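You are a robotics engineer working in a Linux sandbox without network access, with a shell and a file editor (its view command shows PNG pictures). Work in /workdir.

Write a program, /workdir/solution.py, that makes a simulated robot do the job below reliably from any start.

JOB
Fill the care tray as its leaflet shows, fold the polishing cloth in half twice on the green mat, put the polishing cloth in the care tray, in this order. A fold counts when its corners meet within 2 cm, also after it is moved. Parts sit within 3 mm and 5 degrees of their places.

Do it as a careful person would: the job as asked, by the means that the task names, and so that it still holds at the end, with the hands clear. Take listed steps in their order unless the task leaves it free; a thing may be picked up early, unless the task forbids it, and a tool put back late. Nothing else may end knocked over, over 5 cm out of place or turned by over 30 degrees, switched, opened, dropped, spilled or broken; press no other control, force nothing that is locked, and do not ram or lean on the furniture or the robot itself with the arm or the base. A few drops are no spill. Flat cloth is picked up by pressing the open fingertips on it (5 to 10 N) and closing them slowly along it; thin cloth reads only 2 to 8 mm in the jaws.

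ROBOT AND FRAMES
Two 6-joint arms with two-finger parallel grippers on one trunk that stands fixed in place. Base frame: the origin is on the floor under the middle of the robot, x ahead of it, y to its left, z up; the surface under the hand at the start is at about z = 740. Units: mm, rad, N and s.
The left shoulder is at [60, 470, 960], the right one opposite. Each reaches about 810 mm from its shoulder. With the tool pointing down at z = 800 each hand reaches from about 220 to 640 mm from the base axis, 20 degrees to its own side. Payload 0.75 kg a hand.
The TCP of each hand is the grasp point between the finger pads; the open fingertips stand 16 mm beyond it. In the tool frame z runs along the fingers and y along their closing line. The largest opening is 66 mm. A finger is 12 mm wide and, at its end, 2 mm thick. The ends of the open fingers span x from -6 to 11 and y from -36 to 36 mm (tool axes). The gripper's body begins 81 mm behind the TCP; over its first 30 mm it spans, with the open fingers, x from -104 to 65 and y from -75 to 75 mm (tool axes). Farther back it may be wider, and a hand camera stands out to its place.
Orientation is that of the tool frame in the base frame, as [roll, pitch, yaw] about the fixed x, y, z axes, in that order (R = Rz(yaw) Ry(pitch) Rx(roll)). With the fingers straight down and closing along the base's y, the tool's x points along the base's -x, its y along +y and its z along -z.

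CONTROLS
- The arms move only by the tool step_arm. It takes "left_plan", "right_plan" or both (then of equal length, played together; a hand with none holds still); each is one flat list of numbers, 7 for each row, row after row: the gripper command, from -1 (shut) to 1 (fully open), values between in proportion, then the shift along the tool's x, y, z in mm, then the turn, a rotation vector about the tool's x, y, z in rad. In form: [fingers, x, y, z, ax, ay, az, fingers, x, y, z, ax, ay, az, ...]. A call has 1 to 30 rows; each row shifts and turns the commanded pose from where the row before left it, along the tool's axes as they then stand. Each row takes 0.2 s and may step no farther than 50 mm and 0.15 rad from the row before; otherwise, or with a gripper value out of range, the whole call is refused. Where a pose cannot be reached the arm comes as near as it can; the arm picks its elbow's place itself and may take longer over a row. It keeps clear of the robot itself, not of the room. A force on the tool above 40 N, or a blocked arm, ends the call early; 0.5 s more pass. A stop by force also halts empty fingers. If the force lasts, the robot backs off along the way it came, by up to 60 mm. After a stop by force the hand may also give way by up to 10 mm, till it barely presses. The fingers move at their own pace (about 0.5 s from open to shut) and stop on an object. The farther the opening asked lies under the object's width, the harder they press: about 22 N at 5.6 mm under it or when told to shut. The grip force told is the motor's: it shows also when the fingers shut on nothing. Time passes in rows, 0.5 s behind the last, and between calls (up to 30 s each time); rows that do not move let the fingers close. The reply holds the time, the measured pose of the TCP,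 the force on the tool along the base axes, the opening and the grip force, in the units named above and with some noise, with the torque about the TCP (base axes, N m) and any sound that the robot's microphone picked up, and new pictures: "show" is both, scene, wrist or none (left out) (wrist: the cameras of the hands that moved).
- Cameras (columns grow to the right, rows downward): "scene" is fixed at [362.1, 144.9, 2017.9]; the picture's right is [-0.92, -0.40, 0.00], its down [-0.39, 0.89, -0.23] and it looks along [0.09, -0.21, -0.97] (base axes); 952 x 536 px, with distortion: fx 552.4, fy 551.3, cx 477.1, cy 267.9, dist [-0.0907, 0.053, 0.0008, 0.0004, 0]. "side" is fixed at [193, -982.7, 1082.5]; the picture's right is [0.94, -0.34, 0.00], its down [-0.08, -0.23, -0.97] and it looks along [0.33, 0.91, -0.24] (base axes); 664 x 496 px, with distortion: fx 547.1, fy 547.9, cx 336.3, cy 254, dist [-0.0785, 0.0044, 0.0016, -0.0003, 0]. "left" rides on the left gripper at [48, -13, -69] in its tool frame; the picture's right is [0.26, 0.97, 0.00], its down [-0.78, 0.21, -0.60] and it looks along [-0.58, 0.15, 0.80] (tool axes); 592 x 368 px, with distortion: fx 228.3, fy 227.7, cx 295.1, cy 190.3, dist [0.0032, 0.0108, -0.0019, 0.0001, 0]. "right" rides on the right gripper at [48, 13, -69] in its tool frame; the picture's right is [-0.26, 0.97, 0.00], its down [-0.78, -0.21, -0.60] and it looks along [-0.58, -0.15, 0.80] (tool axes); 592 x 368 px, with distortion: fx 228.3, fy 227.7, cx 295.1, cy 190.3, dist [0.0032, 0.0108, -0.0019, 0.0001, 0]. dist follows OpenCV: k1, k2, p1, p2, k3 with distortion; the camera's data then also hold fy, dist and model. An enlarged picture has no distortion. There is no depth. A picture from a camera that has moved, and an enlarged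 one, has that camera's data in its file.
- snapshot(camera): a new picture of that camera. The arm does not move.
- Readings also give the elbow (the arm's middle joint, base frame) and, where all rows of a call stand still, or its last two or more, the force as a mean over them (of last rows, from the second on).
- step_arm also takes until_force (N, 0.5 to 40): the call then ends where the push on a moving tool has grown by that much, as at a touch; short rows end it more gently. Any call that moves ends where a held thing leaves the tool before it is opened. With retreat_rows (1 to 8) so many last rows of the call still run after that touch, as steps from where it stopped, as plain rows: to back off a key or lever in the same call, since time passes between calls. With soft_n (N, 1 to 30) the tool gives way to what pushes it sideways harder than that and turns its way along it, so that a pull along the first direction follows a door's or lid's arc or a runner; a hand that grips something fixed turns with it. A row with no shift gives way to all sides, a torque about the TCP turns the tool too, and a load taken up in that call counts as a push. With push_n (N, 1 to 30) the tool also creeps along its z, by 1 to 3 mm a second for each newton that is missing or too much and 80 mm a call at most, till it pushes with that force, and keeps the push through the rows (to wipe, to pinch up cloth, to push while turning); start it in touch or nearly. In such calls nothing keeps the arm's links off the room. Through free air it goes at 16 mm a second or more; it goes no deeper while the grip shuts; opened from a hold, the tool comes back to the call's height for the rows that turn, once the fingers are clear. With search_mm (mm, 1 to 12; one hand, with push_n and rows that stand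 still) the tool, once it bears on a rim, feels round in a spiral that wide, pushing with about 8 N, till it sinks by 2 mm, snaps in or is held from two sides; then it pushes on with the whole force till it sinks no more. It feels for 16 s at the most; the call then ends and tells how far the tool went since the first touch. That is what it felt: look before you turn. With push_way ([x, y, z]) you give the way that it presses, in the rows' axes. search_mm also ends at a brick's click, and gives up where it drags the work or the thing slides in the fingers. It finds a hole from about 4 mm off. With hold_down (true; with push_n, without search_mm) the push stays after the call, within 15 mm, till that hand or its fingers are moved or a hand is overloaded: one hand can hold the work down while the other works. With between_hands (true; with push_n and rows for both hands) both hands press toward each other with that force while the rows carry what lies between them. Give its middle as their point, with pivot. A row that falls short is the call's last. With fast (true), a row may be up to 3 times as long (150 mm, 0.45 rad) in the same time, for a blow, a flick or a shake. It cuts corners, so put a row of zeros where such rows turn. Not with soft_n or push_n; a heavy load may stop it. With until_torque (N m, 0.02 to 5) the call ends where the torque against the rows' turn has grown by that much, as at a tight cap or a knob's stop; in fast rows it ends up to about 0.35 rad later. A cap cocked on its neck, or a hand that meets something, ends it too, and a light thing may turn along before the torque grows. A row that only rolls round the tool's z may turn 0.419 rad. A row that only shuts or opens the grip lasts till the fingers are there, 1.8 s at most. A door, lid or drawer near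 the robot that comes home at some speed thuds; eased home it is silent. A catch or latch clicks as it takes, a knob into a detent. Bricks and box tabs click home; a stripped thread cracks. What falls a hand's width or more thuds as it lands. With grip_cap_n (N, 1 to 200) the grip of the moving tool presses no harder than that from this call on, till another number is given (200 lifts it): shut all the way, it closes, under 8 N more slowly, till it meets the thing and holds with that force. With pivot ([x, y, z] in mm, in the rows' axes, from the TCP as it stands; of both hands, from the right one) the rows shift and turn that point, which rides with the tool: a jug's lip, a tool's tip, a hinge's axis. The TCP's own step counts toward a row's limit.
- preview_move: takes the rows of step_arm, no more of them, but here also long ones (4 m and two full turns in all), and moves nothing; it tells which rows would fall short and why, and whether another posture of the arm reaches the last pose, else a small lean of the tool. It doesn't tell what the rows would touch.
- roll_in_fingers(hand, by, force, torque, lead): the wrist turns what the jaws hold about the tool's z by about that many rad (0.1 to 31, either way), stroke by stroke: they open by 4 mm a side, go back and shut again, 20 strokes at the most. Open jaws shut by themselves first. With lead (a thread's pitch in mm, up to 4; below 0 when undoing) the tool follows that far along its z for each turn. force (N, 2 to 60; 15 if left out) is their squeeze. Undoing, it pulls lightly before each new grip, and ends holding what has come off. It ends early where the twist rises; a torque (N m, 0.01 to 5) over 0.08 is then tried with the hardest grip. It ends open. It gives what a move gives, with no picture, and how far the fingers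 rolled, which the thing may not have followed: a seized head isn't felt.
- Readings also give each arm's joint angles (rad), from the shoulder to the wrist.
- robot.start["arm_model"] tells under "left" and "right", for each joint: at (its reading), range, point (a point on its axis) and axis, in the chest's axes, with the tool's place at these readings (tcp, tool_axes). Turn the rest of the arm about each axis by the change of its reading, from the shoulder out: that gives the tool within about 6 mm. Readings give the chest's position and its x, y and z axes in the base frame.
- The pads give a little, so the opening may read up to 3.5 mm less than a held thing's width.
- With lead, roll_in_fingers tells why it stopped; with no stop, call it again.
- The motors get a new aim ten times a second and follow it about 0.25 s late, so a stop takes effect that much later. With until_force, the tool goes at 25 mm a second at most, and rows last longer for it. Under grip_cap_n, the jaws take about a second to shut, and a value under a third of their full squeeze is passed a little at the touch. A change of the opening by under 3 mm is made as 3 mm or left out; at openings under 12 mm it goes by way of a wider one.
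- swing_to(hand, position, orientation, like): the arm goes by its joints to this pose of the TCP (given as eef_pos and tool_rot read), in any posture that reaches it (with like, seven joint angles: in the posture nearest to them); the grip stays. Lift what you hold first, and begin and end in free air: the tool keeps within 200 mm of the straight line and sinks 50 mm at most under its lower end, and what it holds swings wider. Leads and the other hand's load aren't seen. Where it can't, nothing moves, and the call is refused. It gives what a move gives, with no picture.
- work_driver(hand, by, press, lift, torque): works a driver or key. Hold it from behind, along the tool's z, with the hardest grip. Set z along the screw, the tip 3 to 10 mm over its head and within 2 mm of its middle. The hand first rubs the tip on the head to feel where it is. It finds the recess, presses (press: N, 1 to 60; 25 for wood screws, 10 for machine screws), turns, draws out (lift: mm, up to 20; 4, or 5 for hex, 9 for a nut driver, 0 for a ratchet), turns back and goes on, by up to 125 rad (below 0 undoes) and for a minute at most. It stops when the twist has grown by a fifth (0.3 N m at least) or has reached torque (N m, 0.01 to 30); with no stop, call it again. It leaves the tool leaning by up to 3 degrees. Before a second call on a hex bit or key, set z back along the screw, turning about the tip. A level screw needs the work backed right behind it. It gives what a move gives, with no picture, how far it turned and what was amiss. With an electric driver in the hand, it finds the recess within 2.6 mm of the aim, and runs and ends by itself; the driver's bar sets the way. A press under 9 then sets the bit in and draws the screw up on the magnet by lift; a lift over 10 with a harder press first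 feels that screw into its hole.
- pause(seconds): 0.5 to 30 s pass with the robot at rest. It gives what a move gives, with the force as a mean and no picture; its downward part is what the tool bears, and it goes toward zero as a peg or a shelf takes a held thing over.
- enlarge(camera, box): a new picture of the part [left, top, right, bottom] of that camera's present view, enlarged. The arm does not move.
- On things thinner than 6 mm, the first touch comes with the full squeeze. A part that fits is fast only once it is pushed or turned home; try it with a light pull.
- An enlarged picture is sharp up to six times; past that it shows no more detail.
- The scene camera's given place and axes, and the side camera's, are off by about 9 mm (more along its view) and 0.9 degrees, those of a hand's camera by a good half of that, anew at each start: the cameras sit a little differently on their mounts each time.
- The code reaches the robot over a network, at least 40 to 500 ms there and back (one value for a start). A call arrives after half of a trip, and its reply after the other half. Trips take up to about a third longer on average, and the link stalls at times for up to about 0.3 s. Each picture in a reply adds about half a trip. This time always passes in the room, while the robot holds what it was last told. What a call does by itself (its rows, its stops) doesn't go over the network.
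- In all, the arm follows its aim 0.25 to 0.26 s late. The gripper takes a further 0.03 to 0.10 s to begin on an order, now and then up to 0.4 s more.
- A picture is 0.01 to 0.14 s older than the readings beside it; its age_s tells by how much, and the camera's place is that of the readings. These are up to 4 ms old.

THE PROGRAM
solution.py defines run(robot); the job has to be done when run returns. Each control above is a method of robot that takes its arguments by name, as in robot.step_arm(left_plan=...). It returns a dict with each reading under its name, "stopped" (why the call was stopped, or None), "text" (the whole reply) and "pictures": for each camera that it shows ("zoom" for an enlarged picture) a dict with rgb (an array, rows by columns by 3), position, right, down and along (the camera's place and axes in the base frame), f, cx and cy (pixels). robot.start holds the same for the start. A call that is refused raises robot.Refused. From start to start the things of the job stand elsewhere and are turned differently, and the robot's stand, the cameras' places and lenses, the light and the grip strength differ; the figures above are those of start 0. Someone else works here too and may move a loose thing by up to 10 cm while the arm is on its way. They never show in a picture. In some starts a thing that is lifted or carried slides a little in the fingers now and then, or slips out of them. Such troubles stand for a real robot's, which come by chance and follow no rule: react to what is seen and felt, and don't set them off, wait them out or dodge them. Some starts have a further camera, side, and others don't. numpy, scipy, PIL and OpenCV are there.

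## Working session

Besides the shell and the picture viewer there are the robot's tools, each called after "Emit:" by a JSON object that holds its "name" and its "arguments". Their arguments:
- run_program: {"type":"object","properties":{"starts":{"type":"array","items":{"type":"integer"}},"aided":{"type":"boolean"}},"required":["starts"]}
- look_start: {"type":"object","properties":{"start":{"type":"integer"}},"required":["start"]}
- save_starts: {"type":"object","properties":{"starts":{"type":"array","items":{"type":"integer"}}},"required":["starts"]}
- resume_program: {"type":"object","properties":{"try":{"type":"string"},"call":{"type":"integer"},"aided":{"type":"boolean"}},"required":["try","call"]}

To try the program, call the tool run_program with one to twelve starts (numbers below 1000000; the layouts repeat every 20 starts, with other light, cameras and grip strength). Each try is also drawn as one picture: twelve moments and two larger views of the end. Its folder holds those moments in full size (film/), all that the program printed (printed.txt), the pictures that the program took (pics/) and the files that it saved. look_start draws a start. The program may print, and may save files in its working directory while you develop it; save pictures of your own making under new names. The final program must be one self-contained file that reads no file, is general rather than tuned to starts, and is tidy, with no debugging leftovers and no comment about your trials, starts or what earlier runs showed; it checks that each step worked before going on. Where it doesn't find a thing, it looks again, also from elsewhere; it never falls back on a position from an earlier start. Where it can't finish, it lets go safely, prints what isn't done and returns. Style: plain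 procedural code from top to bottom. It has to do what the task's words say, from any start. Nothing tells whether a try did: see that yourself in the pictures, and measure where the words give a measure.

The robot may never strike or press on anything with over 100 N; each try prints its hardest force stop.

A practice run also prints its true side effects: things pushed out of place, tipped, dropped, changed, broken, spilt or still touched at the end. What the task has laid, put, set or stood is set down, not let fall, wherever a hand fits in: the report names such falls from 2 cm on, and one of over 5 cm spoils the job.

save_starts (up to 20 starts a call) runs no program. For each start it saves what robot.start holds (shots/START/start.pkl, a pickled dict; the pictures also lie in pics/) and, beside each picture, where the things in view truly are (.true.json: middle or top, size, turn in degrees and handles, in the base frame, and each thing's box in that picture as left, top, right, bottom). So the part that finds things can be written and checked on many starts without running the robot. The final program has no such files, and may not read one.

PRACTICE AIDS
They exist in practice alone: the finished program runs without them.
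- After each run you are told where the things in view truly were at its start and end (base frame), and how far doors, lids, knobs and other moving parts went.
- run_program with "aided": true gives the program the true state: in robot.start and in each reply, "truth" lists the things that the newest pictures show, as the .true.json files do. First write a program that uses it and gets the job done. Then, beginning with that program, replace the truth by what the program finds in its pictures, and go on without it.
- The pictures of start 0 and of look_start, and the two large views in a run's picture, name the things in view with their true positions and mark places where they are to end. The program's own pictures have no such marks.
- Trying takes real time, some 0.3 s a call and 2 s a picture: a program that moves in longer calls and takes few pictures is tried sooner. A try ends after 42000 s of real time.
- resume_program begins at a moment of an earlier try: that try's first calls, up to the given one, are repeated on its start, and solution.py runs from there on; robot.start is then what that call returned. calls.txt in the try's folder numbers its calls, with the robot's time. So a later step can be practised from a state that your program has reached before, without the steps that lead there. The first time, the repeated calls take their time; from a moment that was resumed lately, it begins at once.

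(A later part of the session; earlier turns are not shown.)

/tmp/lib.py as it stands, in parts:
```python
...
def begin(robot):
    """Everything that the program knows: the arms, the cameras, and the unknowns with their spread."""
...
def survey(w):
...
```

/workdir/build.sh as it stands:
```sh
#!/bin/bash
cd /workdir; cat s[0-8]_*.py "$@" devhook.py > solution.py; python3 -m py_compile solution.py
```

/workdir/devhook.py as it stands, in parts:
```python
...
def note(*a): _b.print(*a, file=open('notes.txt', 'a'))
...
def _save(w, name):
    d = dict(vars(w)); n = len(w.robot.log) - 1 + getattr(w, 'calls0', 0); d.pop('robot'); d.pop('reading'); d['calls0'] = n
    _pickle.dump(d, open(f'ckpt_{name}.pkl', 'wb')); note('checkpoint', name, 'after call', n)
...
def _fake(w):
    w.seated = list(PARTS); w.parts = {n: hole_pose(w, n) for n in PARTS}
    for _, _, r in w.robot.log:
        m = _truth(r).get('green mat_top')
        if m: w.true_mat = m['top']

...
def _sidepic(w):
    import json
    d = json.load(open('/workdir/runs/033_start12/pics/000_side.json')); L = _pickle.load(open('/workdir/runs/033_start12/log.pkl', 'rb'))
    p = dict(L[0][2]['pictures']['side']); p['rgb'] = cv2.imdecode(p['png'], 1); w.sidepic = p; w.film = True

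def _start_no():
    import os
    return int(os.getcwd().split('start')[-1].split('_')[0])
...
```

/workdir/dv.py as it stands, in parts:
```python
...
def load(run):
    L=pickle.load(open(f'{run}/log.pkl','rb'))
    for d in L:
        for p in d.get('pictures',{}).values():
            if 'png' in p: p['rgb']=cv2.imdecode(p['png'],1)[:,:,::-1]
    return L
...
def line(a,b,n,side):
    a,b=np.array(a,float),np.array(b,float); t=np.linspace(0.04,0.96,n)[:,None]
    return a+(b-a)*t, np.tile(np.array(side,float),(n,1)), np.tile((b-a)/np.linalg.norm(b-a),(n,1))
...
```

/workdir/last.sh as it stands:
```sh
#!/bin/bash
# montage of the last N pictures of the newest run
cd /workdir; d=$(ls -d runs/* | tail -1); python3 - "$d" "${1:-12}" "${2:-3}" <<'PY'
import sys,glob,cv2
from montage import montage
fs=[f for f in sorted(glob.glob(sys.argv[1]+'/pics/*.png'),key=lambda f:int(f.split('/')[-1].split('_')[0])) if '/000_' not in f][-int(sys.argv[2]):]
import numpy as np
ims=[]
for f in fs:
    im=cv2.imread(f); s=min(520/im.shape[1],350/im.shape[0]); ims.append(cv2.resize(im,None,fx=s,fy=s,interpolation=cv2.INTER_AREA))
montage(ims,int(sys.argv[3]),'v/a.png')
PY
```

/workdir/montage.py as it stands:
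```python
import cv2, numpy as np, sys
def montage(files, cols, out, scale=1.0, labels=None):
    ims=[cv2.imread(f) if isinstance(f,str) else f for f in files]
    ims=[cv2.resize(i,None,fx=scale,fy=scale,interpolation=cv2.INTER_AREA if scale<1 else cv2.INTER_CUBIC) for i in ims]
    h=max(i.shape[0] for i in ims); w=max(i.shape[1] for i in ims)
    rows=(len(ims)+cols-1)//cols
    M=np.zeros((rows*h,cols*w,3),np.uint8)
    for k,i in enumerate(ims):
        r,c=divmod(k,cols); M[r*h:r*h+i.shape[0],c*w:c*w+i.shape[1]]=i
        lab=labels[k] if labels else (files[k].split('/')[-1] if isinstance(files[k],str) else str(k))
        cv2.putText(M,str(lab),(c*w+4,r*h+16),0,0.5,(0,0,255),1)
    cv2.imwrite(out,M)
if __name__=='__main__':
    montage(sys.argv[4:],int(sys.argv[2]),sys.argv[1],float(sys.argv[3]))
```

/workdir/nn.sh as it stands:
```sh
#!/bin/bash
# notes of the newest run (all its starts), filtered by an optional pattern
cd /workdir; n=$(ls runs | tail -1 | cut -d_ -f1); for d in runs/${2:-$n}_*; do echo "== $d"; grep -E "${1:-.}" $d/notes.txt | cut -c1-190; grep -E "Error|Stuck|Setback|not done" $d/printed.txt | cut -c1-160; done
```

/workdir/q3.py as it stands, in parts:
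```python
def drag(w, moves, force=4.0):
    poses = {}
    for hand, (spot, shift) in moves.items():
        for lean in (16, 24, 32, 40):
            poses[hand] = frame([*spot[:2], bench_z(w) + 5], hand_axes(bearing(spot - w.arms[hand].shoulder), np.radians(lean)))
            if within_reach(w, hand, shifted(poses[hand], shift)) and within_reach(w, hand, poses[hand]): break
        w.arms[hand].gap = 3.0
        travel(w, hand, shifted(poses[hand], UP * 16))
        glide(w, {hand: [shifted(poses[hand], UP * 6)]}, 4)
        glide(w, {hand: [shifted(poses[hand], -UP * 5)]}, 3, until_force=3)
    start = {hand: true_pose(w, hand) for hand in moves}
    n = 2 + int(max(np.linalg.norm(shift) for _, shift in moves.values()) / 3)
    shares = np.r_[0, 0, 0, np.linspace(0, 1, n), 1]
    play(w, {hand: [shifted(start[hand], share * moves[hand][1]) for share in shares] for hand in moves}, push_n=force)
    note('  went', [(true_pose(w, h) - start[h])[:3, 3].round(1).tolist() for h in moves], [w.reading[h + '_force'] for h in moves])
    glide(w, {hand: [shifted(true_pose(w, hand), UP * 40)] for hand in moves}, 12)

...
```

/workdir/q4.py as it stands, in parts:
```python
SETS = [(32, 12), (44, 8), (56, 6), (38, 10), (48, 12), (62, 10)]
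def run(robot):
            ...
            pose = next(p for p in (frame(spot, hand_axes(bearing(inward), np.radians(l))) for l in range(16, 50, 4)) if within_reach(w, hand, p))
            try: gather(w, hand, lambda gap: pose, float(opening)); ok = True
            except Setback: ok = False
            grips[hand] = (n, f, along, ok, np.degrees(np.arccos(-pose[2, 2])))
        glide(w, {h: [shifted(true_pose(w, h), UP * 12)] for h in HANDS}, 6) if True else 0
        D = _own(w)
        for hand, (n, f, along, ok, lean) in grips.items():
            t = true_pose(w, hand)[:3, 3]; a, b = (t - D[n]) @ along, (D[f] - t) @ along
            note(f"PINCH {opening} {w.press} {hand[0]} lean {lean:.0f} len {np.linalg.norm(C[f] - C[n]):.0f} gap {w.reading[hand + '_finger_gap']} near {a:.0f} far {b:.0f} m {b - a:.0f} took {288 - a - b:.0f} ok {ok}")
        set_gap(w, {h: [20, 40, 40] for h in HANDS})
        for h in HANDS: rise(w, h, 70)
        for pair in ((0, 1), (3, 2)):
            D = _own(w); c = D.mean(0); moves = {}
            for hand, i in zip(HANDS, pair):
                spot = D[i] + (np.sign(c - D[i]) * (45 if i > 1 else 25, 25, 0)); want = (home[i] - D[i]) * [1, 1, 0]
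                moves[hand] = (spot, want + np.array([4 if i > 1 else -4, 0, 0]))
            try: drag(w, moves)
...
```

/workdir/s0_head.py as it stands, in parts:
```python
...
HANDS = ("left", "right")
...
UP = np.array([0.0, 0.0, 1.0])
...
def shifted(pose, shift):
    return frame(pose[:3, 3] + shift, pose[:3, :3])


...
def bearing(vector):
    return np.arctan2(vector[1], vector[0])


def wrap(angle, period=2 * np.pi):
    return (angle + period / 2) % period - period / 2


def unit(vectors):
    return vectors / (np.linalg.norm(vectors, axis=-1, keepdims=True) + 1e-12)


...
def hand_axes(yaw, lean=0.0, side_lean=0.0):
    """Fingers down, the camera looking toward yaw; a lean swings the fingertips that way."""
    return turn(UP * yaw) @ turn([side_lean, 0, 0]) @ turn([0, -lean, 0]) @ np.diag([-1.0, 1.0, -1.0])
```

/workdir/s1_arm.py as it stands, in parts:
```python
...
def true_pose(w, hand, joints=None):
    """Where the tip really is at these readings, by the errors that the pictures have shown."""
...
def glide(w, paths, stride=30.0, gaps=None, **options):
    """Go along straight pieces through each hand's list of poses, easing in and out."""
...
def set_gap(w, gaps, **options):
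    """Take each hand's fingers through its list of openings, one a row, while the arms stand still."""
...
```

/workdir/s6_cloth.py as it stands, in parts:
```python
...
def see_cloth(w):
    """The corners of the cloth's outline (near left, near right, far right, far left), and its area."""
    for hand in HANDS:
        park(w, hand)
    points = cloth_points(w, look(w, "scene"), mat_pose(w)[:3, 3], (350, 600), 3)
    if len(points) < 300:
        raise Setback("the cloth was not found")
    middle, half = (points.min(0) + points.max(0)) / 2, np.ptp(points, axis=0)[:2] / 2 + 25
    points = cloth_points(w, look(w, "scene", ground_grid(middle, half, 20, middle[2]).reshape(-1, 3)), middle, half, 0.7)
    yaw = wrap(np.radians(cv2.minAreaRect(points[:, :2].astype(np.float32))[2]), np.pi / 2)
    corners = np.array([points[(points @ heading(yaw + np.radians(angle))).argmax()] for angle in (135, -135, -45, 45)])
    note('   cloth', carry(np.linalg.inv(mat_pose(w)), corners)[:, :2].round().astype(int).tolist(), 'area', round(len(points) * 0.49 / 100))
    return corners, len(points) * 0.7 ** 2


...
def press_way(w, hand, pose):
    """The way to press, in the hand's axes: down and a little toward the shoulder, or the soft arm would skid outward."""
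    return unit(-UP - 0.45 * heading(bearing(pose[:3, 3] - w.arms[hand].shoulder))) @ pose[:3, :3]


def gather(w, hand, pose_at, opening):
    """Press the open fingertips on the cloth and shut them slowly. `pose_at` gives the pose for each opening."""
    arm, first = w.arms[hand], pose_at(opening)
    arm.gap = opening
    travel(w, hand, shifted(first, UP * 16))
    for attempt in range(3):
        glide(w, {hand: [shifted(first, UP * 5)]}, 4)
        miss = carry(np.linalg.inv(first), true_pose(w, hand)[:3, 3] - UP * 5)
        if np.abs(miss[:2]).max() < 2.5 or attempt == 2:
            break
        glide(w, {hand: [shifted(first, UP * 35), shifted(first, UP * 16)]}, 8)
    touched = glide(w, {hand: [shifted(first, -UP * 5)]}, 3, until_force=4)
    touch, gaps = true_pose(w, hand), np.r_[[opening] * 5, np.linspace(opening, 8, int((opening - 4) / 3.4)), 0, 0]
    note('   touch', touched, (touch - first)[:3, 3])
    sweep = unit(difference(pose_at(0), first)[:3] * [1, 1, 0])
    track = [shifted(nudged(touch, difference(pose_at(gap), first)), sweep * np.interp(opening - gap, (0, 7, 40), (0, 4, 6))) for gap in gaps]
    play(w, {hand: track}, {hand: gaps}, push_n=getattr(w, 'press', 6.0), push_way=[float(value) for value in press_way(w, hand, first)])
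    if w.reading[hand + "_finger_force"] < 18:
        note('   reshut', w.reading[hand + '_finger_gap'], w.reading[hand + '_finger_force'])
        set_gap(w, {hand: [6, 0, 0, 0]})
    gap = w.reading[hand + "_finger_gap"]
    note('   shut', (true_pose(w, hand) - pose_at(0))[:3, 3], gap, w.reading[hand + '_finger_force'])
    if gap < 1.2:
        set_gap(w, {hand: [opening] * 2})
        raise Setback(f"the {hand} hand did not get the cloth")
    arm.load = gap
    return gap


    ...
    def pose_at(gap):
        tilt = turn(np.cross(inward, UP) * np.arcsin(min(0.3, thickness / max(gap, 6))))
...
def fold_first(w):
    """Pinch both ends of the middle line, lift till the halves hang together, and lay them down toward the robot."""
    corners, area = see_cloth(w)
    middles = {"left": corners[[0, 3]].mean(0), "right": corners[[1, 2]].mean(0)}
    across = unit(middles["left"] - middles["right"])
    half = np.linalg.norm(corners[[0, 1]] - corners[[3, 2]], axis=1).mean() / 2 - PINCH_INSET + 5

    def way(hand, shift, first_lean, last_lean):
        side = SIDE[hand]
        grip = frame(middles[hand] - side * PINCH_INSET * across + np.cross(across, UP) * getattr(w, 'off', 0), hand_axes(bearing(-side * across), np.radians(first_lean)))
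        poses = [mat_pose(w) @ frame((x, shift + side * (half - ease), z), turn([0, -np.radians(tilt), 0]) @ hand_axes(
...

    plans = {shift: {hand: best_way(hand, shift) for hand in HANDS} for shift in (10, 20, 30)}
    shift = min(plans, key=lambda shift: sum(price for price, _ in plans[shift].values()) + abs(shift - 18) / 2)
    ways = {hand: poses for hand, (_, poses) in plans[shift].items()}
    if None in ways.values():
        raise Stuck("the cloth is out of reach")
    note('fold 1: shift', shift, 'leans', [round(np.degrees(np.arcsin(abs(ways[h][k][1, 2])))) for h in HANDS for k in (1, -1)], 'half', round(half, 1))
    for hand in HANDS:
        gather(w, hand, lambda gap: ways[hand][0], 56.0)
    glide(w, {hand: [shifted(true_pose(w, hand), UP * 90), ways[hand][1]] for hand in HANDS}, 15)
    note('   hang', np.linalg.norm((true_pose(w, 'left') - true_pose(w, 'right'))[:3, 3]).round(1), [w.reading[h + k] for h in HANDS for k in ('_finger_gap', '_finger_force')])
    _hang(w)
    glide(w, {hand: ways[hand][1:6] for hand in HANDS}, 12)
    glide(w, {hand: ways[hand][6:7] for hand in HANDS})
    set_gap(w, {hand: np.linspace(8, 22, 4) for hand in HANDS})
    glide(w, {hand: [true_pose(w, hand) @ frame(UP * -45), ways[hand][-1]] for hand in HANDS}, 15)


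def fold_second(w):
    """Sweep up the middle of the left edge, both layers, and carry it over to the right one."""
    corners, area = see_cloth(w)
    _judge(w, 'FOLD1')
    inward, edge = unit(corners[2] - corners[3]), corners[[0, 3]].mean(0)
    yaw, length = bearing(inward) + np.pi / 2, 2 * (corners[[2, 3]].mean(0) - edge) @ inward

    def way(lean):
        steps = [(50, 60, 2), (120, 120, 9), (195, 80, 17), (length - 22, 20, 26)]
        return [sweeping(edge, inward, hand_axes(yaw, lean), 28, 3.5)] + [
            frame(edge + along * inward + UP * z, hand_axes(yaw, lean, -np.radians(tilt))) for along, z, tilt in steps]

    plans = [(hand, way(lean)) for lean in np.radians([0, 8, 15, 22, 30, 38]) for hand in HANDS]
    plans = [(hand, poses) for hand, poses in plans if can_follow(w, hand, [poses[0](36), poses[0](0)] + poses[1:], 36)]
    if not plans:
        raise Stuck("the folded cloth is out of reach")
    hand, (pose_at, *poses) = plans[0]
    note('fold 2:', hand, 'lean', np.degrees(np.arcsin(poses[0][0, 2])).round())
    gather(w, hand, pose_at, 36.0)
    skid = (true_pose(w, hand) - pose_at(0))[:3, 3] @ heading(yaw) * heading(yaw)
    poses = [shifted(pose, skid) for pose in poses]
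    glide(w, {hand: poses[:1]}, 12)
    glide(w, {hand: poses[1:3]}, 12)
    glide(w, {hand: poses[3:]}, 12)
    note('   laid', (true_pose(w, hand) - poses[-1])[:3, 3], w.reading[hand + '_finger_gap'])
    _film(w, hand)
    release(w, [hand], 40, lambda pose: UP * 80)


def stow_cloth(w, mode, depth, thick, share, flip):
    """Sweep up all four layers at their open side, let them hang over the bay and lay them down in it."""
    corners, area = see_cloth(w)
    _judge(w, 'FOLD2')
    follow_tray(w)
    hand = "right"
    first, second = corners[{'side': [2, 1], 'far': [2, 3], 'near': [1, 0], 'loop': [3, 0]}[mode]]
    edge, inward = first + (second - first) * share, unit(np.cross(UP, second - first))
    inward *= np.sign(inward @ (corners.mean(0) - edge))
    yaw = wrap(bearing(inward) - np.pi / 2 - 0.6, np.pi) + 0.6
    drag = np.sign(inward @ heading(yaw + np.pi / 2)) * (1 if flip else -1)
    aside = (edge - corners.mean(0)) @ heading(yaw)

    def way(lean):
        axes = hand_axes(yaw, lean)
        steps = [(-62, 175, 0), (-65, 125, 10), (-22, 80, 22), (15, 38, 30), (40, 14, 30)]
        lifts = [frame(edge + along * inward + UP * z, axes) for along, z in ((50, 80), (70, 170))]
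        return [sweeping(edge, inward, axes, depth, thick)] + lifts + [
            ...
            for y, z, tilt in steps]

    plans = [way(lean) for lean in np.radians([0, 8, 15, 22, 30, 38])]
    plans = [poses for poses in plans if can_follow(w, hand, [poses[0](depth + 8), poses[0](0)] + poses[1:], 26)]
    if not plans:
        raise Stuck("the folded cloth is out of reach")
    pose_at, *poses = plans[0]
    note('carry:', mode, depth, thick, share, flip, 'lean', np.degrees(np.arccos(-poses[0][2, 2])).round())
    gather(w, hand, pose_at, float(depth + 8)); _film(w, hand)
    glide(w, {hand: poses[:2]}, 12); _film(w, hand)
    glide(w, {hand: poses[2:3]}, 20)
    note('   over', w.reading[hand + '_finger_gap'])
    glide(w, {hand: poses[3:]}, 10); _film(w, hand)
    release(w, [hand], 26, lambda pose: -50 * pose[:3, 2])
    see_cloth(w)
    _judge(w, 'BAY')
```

Emit:
{"name": "run_program", "arguments": {"starts": [12], "aided": true}}

```text
start 12: the program ran to its end; ended at 235 s after 104 calls; force stops 0; side effects: ck cloth is still touched; picture: runs/045_start12/film.png
truly, at the start (base frame, mm): polish tin middle [421.0, 244.0, 758.0], turned 155.0 degrees; oil bottle middle [331.0, 229.0, 784.0], turned -67.0 degrees; wax brush middle [479.0, 377.0, 781.0], turned -111.0 degrees; beech touch up pen middle [500.0, 220.0, 792.0], turned -90.0 degrees; white touch up pen middle [500.0, 300.0, 792.0], turned -90.0 degrees; beech filler stick middle [665.0, 277.0, 770.0], turned -81.0 degrees; white filler stick middle [698.0, 192.0, 770.0], turned -148.0 degrees; polishing cloth middle [475.0, -19.0, 744.0], its own corners [[323.0, 108.0, 743.0], [340.0, -169.0, 743.0], [626.0, -137.0, 743.0], [611.0, 118.0, 743.0]], 94%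 lying open; green mat top [470.0, -15.0, 742.0], turned -90.0 degrees; care tray top [526.0, -320.0, 744.0], turned -90.0 degrees; care tray middle [470.0, -320.0, 755.0], turned -90.0 degrees; small drawer box middle [570.0, 580.0, 762.0], turned -90.0 degrees
truly, at the end (base frame, mm): polish tin middle [421.0, 244.0, 758.0], turned 155.0 degrees; oil bottle middle [331.0, 229.0, 784.0], turned -67.0 degrees; wax brush middle [479.0, 377.0, 781.0], turned -111.0 degrees; beech touch up pen middle [500.0, 220.0, 792.0], turned -90.0 degrees; white touch up pen middle [500.0, 300.0, 792.0], turned -90.0 degrees; beech filler stick middle [665.0, 277.0, 770.0], turned -81.0 degrees; white filler stick middle [698.0, 192.0, 770.0], turned -148.0 degrees; polishing cloth middle [476.0, -23.0, 747.0], its own corners [[345.0, 115.0, 743.0], [361.0, -173.0, 743.0], [606.0, -160.0, 743.0], [589.0, 127.0, 743.0]], 88% lying open; green mat top [470.0, -15.0, 742.0], turned -90.0 degrees; care tray top [526.0, -320.0, 744.0], turned -90.0 degrees; care tray middle [470.0, -320.0, 755.0], turned -90.0 degrees; care kit leaflet middle [817.0, -108.0, 873.0], turned -83.0 degrees
Traceback (most recent call last):
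  File "solution.py", line 1693, in run
    try: _run(lg)
         ~~~~^^^^
  File "solution.py", line 1652, in run
    glide(w, {h: [shifted(true_pose(w, h), UP * 12)] for h in HANDS}, 6) if True else 0
    ~~~~~^^^^^^^^^^^^^^^^^^^^^^^^^^^^^^^^^^^^^^^^^^^^^^^^^^^^^^^^^^^^^^^
  File "solution.py", line 332, in glide
    return play(w, tracks, gaps, **options)
  File "solution.py", line 310, in play
    check_grip(w, hand)
    ~~~~~~~~~~^^^^^^^^^
  File "solution.py", line 292, in check_grip
    raise Setback(f"the {name or 'cloth'} slipped out of the {hand} hand")
<run_path>.Setback: the cloth slipped out of the left hand
cpu 4.7
```

```bash
cd /workdir && ./nn.sh "PINCH|DRAG"
```

```text
== runs/045_start12
PINCH 32 12 l lean 16 len 288 gap 2.2 near 122 far 121 m -2 took 45 ok True
PINCH 32 12 r lean 16 len 288 gap 2.2 near 124 far 124 m -0 took 40 ok True
    raise Setback(f"the {name or 'cloth'} slipped out of the {hand} hand")
<run_path>.Setback: the cloth slipped out of the left hand
```

```bash
cd /workdir && ./nn.sh | tail -12; ./last.sh 5 3
```

```text
   touch True [2.27 0.32 2.08]
   shut [0.99 3.49 1.76] 2.2 22.7
PINCH 32 12 l lean 16 len 288 gap 2.2 near 122 far 121 m -2 took 45 ok True
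PINCH 32 12 r lean 16 len 288 gap 2.2 near 124 far 124 m -0 took 40 ok True
   touch True [ 1.54 -1.99  2.68]
   reshut 6.8 2.7
   shut [-1.21 -4.47  2.56] 6.5 3.2
   touch True [2.1  1.54 1.94]
   reshut 6.8 2.2
   shut [-2.22  3.03  1.84] 6.8 2.8
    raise Setback(f"the {name or 'cloth'} slipped out of the {hand} hand")
<run_path>.Setback: the cloth slipped out of the left hand
```

View /workdir/v/a.png

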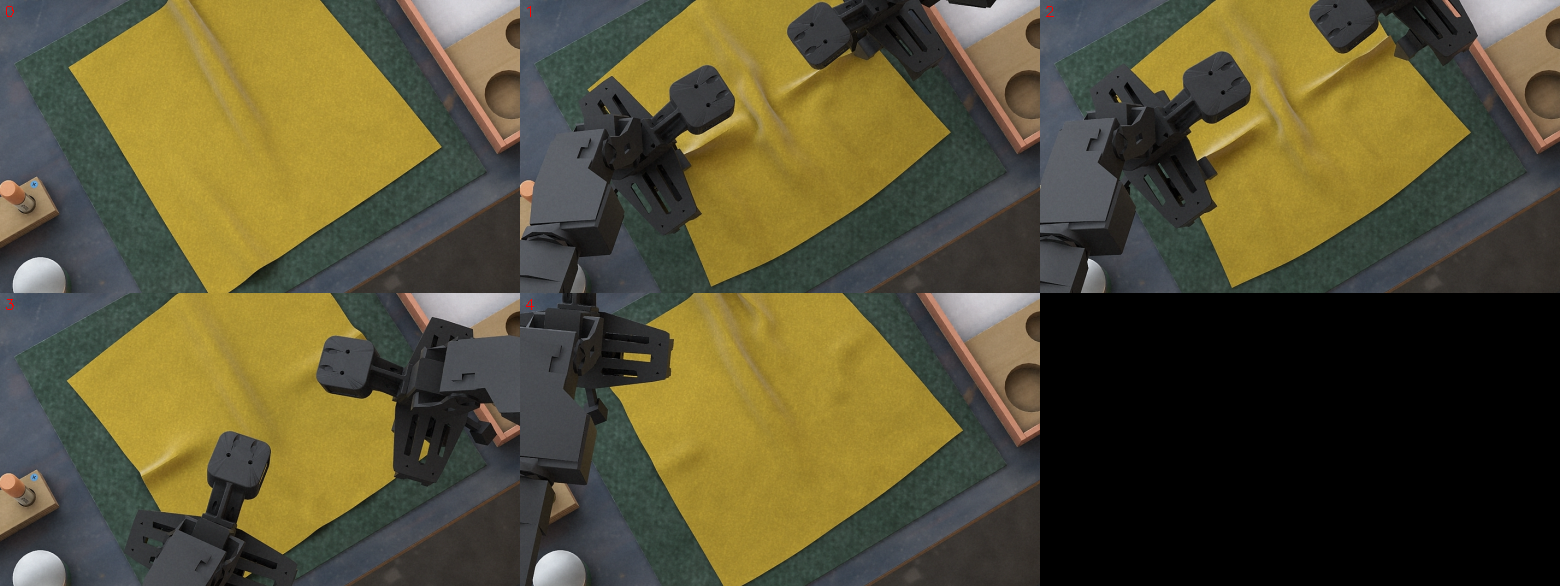

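```bash
cd /workdir && python3 - <<'E'
import pickle,numpy as np
L=pickle.load(open('runs/045_start12/log.pkl','rb'))
t=None
for i,(n,kw,r) in enumerate(L):
    if n=='step_arm' and (i>93 or 54<i<68):
        o=''
        for h in ('left','right'):
            if h+'_plan' in kw:
                g=(np.array(kw[h+'_plan'])[::7]+1)*33; o+=f"{h[0]} {len(g)} {g[-4:].round(1)} "
        print(i,o,[(r[h+'_finger_gap'],r[h+'_finger_force'],r[h+'_force'][2]) for h in('left','right')],round(r['time_s']-t,1),kw.get('push_n'),(r['stopped'] or '')[:30])
    t=r.get('time_s',t)
E
```

```text
55 l 8 [32. 32. 32. 32.]  [(32.0, 0.0, 1.8), (65.9, 0.0, 0.2)] 2.3 None 
56 l 6 [32. 32. 32. 32.]  [(32.0, 0.1, 2.0), (65.9, 0.0, -0.6)] 1.9 None 
57 l 6 [32. 32. 32. 32.]  [(32.0, 0.1, 1.4), (65.9, 0.2, 0.5)] 1.7 None stopped in row 5 (left hand): 
58 l 15 [11.4  8.   0.   0. ]  [(20.5, 1.5, 4.9), (65.9, 0.0, 0.3)] 2.8 12 stopped in row 9 (left hand): 
59 l 6 [11.4  8.   0.   0. ]  [(2.2, 23.2, 17.0), (65.9, 0.1, 0.0)] 3.3 12 
60 r 21 [32. 32. 32. 32.]  [(2.2, 23.2, 16.1), (32.0, 0.0, 1.4)] 5.0 None 
61 r 5 [32. 32. 32. 32.]  [(2.2, 22.5, 15.3), (32.0, 0.1, 1.3)] 1.7 None 
62 r 8 [32. 32. 32. 32.]  [(2.2, 23.3, 15.4), (32.0, 0.0, 1.2)] 2.4 None 
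63 r 5 [32. 32. 32. 32.]  [(2.2, 23.1, 15.2), (32.0, 0.1, 1.3)] 1.7 None 
64 r 9 [32. 32. 32. 32.]  [(2.2, 23.0, 14.9), (32.0, 0.0, 1.8)] 2.5 None 
65 r 5 [32. 32. 32. 32.]  [(2.2, 23.0, 15.4), (32.0, 0.1, 1.5)] 1.7 None 
66 r 5 [32. 32. 32. 32.]  [(2.2, 23.1, 4.2), (32.0, 0.2, 3.5)] 1.6 None stopped in row 5 (right hand):
67 r 15 [11.4  8.   0.   0. ]  [(2.2, 22.4, 0.1), (2.2, 22.7, 17.5)] 4.2 12 
94 l 12 [44. 44. 44. 44.]  [(44.3, 0.0, 0.4), (4.0, 0.1, 0.6)] 3.5 None 
95 l 5 [44. 44. 44. 44.]  [(44.3, 0.1, 1.7), (4.0, 0.0, -1.4)] 1.7 None 
96 l 6 [44. 44. 44. 44.]  [(44.3, 0.1, 2.4), (4.0, 0.1, 0.7)] 1.7 None stopped in row 5 (left hand): 
97 l 18 [11.6  8.   0.   0. ]  [(6.8, 2.7, 9.2), (4.0, 0.0, -0.1)] 9.6 8 
98 l 4 [6. 0. 0. 0.]  [(6.5, 3.2, 9.0), (4.0, 0.2, 0.8)] 6.2 None 
99 r 15 [44. 44. 44. 44.]  [(6.5, 1.8, 8.2), (43.9, 0.1, 2.8)] 3.8 None 
100 r 4 [44. 44. 44. 44.]  [(6.5, 1.8, 7.9), (43.9, 0.0, 0.8)] 1.5 None 
101 r 6 [44. 44. 44. 44.]  [(2.2, 21.3, 3.0), (43.9, 0.0, 1.4)] 1.7 None stopped in row 5 (right hand):
102 r 18 [11.6  8.   0.   0. ]  [(2.2, 21.0, -0.1), (6.8, 2.2, 5.3)] 9.3 8 
103 r 4 [6. 0. 0. 0.]  [(2.2, 21.2, 0.3), (6.8, 2.8, 6.7)] 6.3 None 
104 l 4 [0. 0. 0. 0.] r 4 [0. 0. 0. 0.]  [(2.2, 21.0, -2.2), (2.2, 21.2, -2.4)] 1.5 None 
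```

```bash
cd /workdir
python3 - <<'E'
s=open('s6_cloth.py').read()
s=s.replace("np.linspace(opening, 8, int((opening - 4) / 3.4)), 0, 0]","np.linspace(opening, 9, int((opening - 5) / 3.4))]")
s=s.replace("""    if w.reading[hand + "_finger_force"] < 18:""","""    set_gap(w, {hand: [9] * 5 + [0, 0]}, push_n=1.0, push_way=[float(value) for value in press_way(w, hand, first)])
    if w.reading[hand + "_finger_force"] < 18:""")
open('s6_cloth.py','w').write(s)
s=open('q4.py').read()
s=s.replace("[(32, 12), (44, 8), (56, 6), (38, 10), (48, 12), (62, 10)]","[(32, 12), (30, 9), (36, 9), (32, 7), (27, 12), (34, 12)]")
s=s.replace("        glide(w, {h: [shifted(true_pose(w, h), UP * 12)] for h in HANDS}, 6) if True else 0\n","        for h in HANDS: w.arms[h].load = 0\n")
s=s.replace("gap {w.reading[hand + '_finger_gap']} near","gap {w.reading[hand + '_finger_gap']} {w.reading[hand + '_finger_force']:.0f} near").replace(" ok {ok}\")","\" + ('' if ok else ' FAIL'))")
open('q4.py','w').write(s)
E
./build.sh q4.py
```

```text
(no output)
```

Emit:
{"name": "run_program", "arguments": {"starts": [0,8,13], "aided": true}}

```text
start 0: the program ran to its end; ended at 485 s after 227 calls; force stops 0; side effects: none; picture: runs/046_start0/film.png
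truly, at the start (base frame, mm): polish tin middle [408.0, 77.0, 759.0], turned 51.0 degrees; oil bottle middle [417.0, 250.0, 784.0], turned 156.0 degrees; wax brush middle [477.0, 109.0, 781.0], turned 90.0 degrees; beech touch up pen middle [550.0, 120.0, 792.0], turned -90.0 degrees; white touch up pen middle [550.0, 200.0, 792.0], turned -90.0 degrees; beech filler stick middle [453.0, 163.0, 770.0], turned -41.0 degrees; white filler stick middle [630.0, 123.0, 770.0], turned 21.0 degrees; polishing cloth middle [532.0, -113.0, 744.0], its own corners [[380.0, 14.0, 743.0], [398.0, -263.0, 743.0], [683.0, -231.0, 743.0], [668.0, 24.0, 743.0]], 94% lying open; green mat top [520.0, -115.0, 742.0], turned -90.0 degrees; care tray top [576.0, -420.0, 744.0], turned -90.0 degrees; care tray middle [520.0, -420.0, 755.0], turned -90.0 degrees; small drawer box middle [620.0, 480.0, 762.0], turned -90.0 degrees
truly, at the end (base frame, mm): polish tin middle [408.0, 77.0, 759.0], turned 51.0 degrees; oil bottle middle [417.0, 250.0, 784.0], turned 156.0 degrees; wax brush middle [477.0, 109.0, 781.0], turned 90.0 degrees; beech touch up pen middle [550.0, 120.0, 792.0], turned -90.0 degrees; white touch up pen middle [550.0, 200.0, 792.0], turned -90.0 degrees; beech filler stick middle [453.0, 163.0, 770.0], turned -41.0 degrees; white filler stick middle [630.0, 123.0, 770.0], turned 21.0 degrees; polishing cloth middle [513.0, -116.0, 745.0], its own corners [[379.0, 21.0, 743.0], [393.0, -263.0, 743.0], [658.0, -242.0, 743.0], [602.0, 40.0, 743.0]], 87% lying open; green mat top [520.0, -115.0, 742.0], turned -90.0 degrees; care tray top [576.0, -420.0, 744.0], turned -90.0 degrees; care tray middle [520.0, -420.0, 755.0], turned -90.0 degrees; care kit leaflet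 middle [866.0, -237.0, 873.0], turned -98.0 degrees
cpu 7.6

start 8: the program ran to its end; ended at 520 s after 241 calls; force stops 0; side effects: none; picture: runs/046_start8/film.png
truly, at the start (base frame, mm): polish tin middle [384.0, 371.0, 758.0], turned 94.0 degrees; oil bottle middle [541.0, 319.0, 784.0], turned -16.0 degrees; wax brush middle [461.0, 475.0, 781.0], turned 172.0 degrees; beech touch up pen middle [500.0, 320.0, 792.0], turned -90.0 degrees; white touch up pen middle [500.0, 400.0, 792.0], turned -90.0 degrees; beech filler stick middle [667.0, 292.0, 770.0], turned 77.0 degrees; white filler stick middle [645.0, 460.0, 770.0], turned -85.0 degrees; polishing cloth middle [481.0, 89.0, 744.0], its own corners [[327.0, 214.0, 743.0], [349.0, -63.0, 743.0], [634.0, -27.0, 743.0], [615.0, 228.0, 743.0]], 94% lying open; green mat top [470.0, 85.0, 742.0], turned -90.0 degrees; care tray top [526.0, -220.0, 744.0], turned -90.0 degrees; care tray middle [470.0, -220.0, 755.0], turned -90.0 degrees
truly, at the end (base frame, mm): polish tin middle [384.0, 371.0, 758.0], turned 94.0 degrees; oil bottle middle [541.0, 319.0, 784.0], turned -16.0 degrees; wax brush middle [461.0, 475.0, 781.0], turned 172.0 degrees; beech touch up pen middle [500.0, 320.0, 792.0], turned -90.0 degrees; white touch up pen middle [500.0, 400.0, 792.0], turned -90.0 degrees; beech filler stick middle [667.0, 292.0, 770.0], turned 77.0 degrees; white filler stick middle [645.0, 460.0, 770.0], turned -85.0 degrees; polishing cloth middle [464.0, 87.0, 744.0], its own corners [[326.0, 218.0, 743.0], [345.0, -64.0, 743.0], [598.0, -48.0, 743.0], [573.0, 239.0, 743.0]], 90% lying open; green mat top [470.0, 85.0, 742.0], turned -90.0 degrees; care tray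 top [526.0, -220.0, 744.0], turned -90.0 degrees; care tray middle [470.0, -220.0, 755.0], turned -90.0 degrees; care kit leaflet middle [812.0, 162.0, 873.0], turned -94.0 degrees
cpu 8.5

start 13: the program ran to its end; ended at 669 s after 276 calls; force stops 0; side effects: none; picture: runs/046_start13/film.png
truly, at the start (base frame, mm): polish tin middle [644.0, 268.0, 758.0], turned -165.0 degrees; oil bottle middle [691.0, 182.0, 784.0], turned -3.0 degrees; wax brush middle [467.0, 283.0, 781.0], turned -112.0 degrees; beech touch up pen middle [550.0, 220.0, 792.0], turned -90.0 degrees; white touch up pen middle [550.0, 300.0, 792.0], turned -90.0 degrees; beech filler stick middle [400.0, 352.0, 770.0], turned -49.0 degrees; white filler stick middle [613.0, 350.0, 770.0], turned -53.0 degrees; polishing cloth middle [528.0, -30.0, 744.0], its own corners [[375.0, 96.0, 743.0], [394.0, -181.0, 743.0], [679.0, -148.0, 743.0], [664.0, 108.0, 743.0]], 94% lying open; green mat top [520.0, -15.0, 742.0], turned -90.0 degrees; care tray top [576.0, -320.0, 744.0], turned -90.0 degrees; care tray middle [520.0, -320.0, 755.0], turned -90.0 degrees
truly, at the end (base frame, mm): polish tin middle [644.0, 268.0, 758.0], turned -165.0 degrees; oil bottle middle [691.0, 182.0, 784.0], turned -3.0 degrees; wax brush middle [467.0, 283.0, 781.0], turned -112.0 degrees; beech touch up pen middle [550.0, 220.0, 792.0], turned -90.0 degrees; white touch up pen middle [550.0, 300.0, 792.0], turned -90.0 degrees; beech filler stick middle [400.0, 352.0, 770.0], turned -49.0 degrees; white filler stick middle [613.0, 350.0, 770.0], turned -53.0 degrees; polishing cloth middle [530.0, -32.0, 744.0], its own corners [[380.0, 101.0, 743.0], [402.0, -187.0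, 743.0], [686.0, -148.0, 743.0], [664.0, 112.0, 743.0]], 97% lying open; green mat top [520.0, -15.0, 742.0], turned -90.0 degrees; care tray top [576.0, -320.0, 744.0], turned -90.0 degrees; care kit leaflet middle [855.0, 42.0, 873.0], turned -81.0 degrees; care tray middle [520.0, -320.0, 755.0], turned -90.0 degrees
cpu 9.6
```

```bash
cd /workdir && ./nn.sh "PINCH|DRAG|reshut"
```

```text
== runs/046_start0
   reshut 2.3 15.9
   reshut 0.0 3.4
PINCH 32 12 l lean 32 len 288 gap 2.2 22 near 128 far 122 m -5 took 38
PINCH 32 12 r lean 16 len 287 gap 31.6 0 near 145 far 131 m -14 took 11 FAIL
DRAG the left hand cannot reach that part of the cloth
PINCH 30 9 l lean 24 len 259 gap 2.4 22 near 120 far 129 m 9 took 38
PINCH 30 9 r lean 16 len 276 gap 8.0 21 near 128 far 124 m -5 took 36
DRAG the left hand cannot reach that part of the cloth
   reshut 3.7 3.3
   reshut 2.5 16.0
PINCH 36 9 l lean 24 len 263 gap 2.3 22 near 125 far 126 m 1 took 37
PINCH 36 9 r lean 16 len 255 gap 2.4 22 near 112 far 132 m 20 took 45
DRAG the left hand cannot reach that part of the cloth
   reshut 2.6 15.5
PINCH 32 7 l lean 20 len 258 gap 2.4 21 near 113 far 112 m -1 took 62
PINCH 32 7 r lean 16 len 266 gap 2.3 22 near 114 far 136 m 22 took 37
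DRAG the left hand cannot reach that part of the cloth
   reshut 2.6 14.3
   reshut 0.0 0.8
PINCH 27 12 l lean 20 len 233 gap 2.4 22 near 95 far 112 m 17 took 82
PINCH 27 12 r lean 16 len 272 gap 26.8 0 near 127 far 139 m 12 took 22 FAIL
DRAG the left hand cannot reach that part of the cloth
   reshut 2.5 16.3
   reshut 2.4 10.9
PINCH 34 12 l lean 16 len 231 gap 2.3 22 near 93 far 112 m 19 took 83
PINCH 34 12 r lean 16 len 275 gap 2.2 22 near 116 far 126 m 9 took 46
DRAG the left hand cannot reach that part of the cloth
== runs/046_start13
   reshut 2.4 12.6
   reshut 0.0 8.5
PINCH 30 9 l lean 16 len 289 gap 2.1 30 near 128 far 121 m -7 took 39
PINCH 30 9 r lean 16 len 287 gap 29.7 0 near 138 far 143 m 5 took 7 FAIL
PINCH 36 9 l lean 16 len 282 gap 2.4 22 near 129 far 123 m -6 took 36
PINCH 36 9 r lean 16 len 288 gap 2.1 25 near 125 far 126 m 1 took 38
   reshut 2.1 16.9
   reshut 0.0 0.3
PINCH 32 7 l lean 16 len 284 gap 1.8 31 near 128 far 111 m -17 took 49
PINCH 32 7 r lean 16 len 288 gap 31.8 0 near 132 far 145 m 13 took 11 FAIL
   reshut 0.0 11.5
PINCH 27 12 l lean 16 len 281 gap 2.1 24 near 129 far 118 m -11 took 42
PINCH 27 12 r lean 16 len 288 gap 27.0 0 near 129 far 147 m 19 took 12 FAIL
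PINCH 34 12 l lean 16 len 284 gap 2.1 24 near 113 far 113 m -0 took 62
PINCH 34 12 r lean 16 len 288 gap 4.5 26 near 133 far 124 m -9 took 32
   reshut 2.4 17.1
PINCH 32 12 l lean 16 len 283 gap 2.1 30 near 131 far 125 m -6 took 32
PINCH 32 12 r lean 16 len 289 gap 6.6 27 near 94 far 143 m 49 took 50
== runs/046_start8
   reshut 2.5 9.9
PINCH 36 9 l lean 16 len 288 gap 2.2 29 near 128 far 125 m -3 took 36
PINCH 36 9 r lean 16 len 287 gap 2.2 18 near 130 far 121 m -8 took 37
DRAG the right hand cannot reach that part of the cloth
   reshut 2.2 17.7
   reshut 1.9 16.2
PINCH 32 7 l lean 16 len 273 gap 2.2 29 near 127 far 130 m 2 took 31
PINCH 32 7 r lean 16 len 277 gap 1.6 30 near 124 far 123 m -2 took 41
DRAG the right hand cannot reach that part of the cloth
   reshut 2.5 12.8
PINCH 27 12 l lean 16 len 276 gap 7.8 23 near 128 far 119 m -8 took 41
PINCH 27 12 r lean 16 len 252 gap 2.2 29 near 111 far 134 m 23 took 43
DRAG the right hand cannot reach that part of the cloth
PINCH 34 12 l lean 16 len 259 gap 2.2 21 near 111 far 109 m -2 took 68
PINCH 34 12 r lean 16 len 256 gap 2.2 30 near 109 far 134 m 25 took 45
DRAG the right hand cannot reach that part of the cloth
PINCH 32 12 l lean 16 len 258 gap 2.2 24 near 107 far 122 m 14 took 59
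PINCH 32 12 r lean 16 len 266 gap 2.5 29 near 107 far 123 m 16 took 58
DRAG the right hand cannot reach that part of the cloth
PINCH 30 9 l lean 16 len 251 gap 2.2 21 near 109 far 123 m 13 took 56
PINCH 30 9 r lean 16 len 253 gap 1.9 20 near 112 far 130 m 18 took 46
DRAG the right hand cannot reach that part of the cloth
```

```bash
cd /workdir
python3 - <<'E'
s=open('s6_cloth.py').read()
s=s.replace("    return corners, len(points) * 0.7 ** 2\n",'''    return corners, points


def on_outline(points, spot, inward):
    """This spot, moved along `inward` onto the cloth's outermost edge."""
    near = points[np.abs((points - spot) @ np.cross(UP, inward)) < 10]
    return spot + inward * ((near - spot) @ inward).min()
''')
s=s.replace("corners, area = see_cloth(w)","corners, points = see_cloth(w)")
s=s.replace("def gather(w, hand, pose_at, opening):","def gather(w, hand, pose_at, opening, force):").replace("push_n=getattr(w, 'press', 6.0)","push_n=force")
s=s.replace("""        gather(w, hand, lambda gap: ways[hand][0], 56.0)
""","""        for opening in (37.0, 41.0, 46.0):
            try:
                gather(w, hand, lambda gap: ways[hand][0], opening, 9.0)
                break
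            except Setback:
                note('   pinch failed', opening)
""")
s=s.replace("""    inward, edge = unit(corners[2] - corners[3]), corners[[0, 3]].mean(0)
""","""    inward = unit(corners[2] - corners[3])
    edge = on_outline(points, corners[[0, 3]].mean(0), inward)
""")
s=s.replace("hand_axes(yaw, lean), 28, 3.5)","hand_axes(yaw, lean), 30, 4.0)").replace("gather(w, hand, pose_at, 36.0)","gather(w, hand, pose_at, 38.0, 6.0)").replace("[poses[0](36), poses[0](0)] + poses[1:], 36)","[poses[0](38), poses[0](0)] + poses[1:], 38)")
s=s.replace("    yaw = wrap(bearing(inward) - np.pi / 2 - 0.6","    edge = on_outline(points, edge, inward)\n    yaw = wrap(bearing(inward) - np.pi / 2 - 0.6")
s=s.replace("float(depth + 8)); _film","float(depth + 8), 6.0); _film")
s=s.replace("    note('   touch', touched, (touch - first)[:3, 3])\n","")
s=s.replace("note('   shut', (true_pose(w, hand) - pose_at(0))[:3, 3], gap, w.reading[hand + '_finger_force'])","note('   shut', (touch - first)[:3, 3].round(), (true_pose(w, hand) - pose_at(0))[:3, 3].round(), gap, round(w.reading[hand + '_finger_force']))")
s=s.replace("        note('   reshut', w.reading[hand + '_finger_gap'], w.reading[hand + '_finger_force'])\n","")
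open('s6_cloth.py','w').write(s)
E
cat > q1.py <<'E'
TRIALS = [('side', 36, 8, 0.3, True), ('side', 36, 8, 0.3, False), ('far', 36, 8, 0.3, True), ('far', 36, 8, 0.3, False)]
def run(robot):
    w = begin(robot)
    survey(w); _fake(w); _save(w, 'survey')
    fold_first(w); _save(w, 'fold1')
    if _start_no() == 12: _sidepic(w)
    fold_second(w); _save(w, 'fold2')
    stow_cloth(w, *TRIALS[_start_no() % len(TRIALS)])
E
./build.sh q1.py
```

```text
(no output)
```

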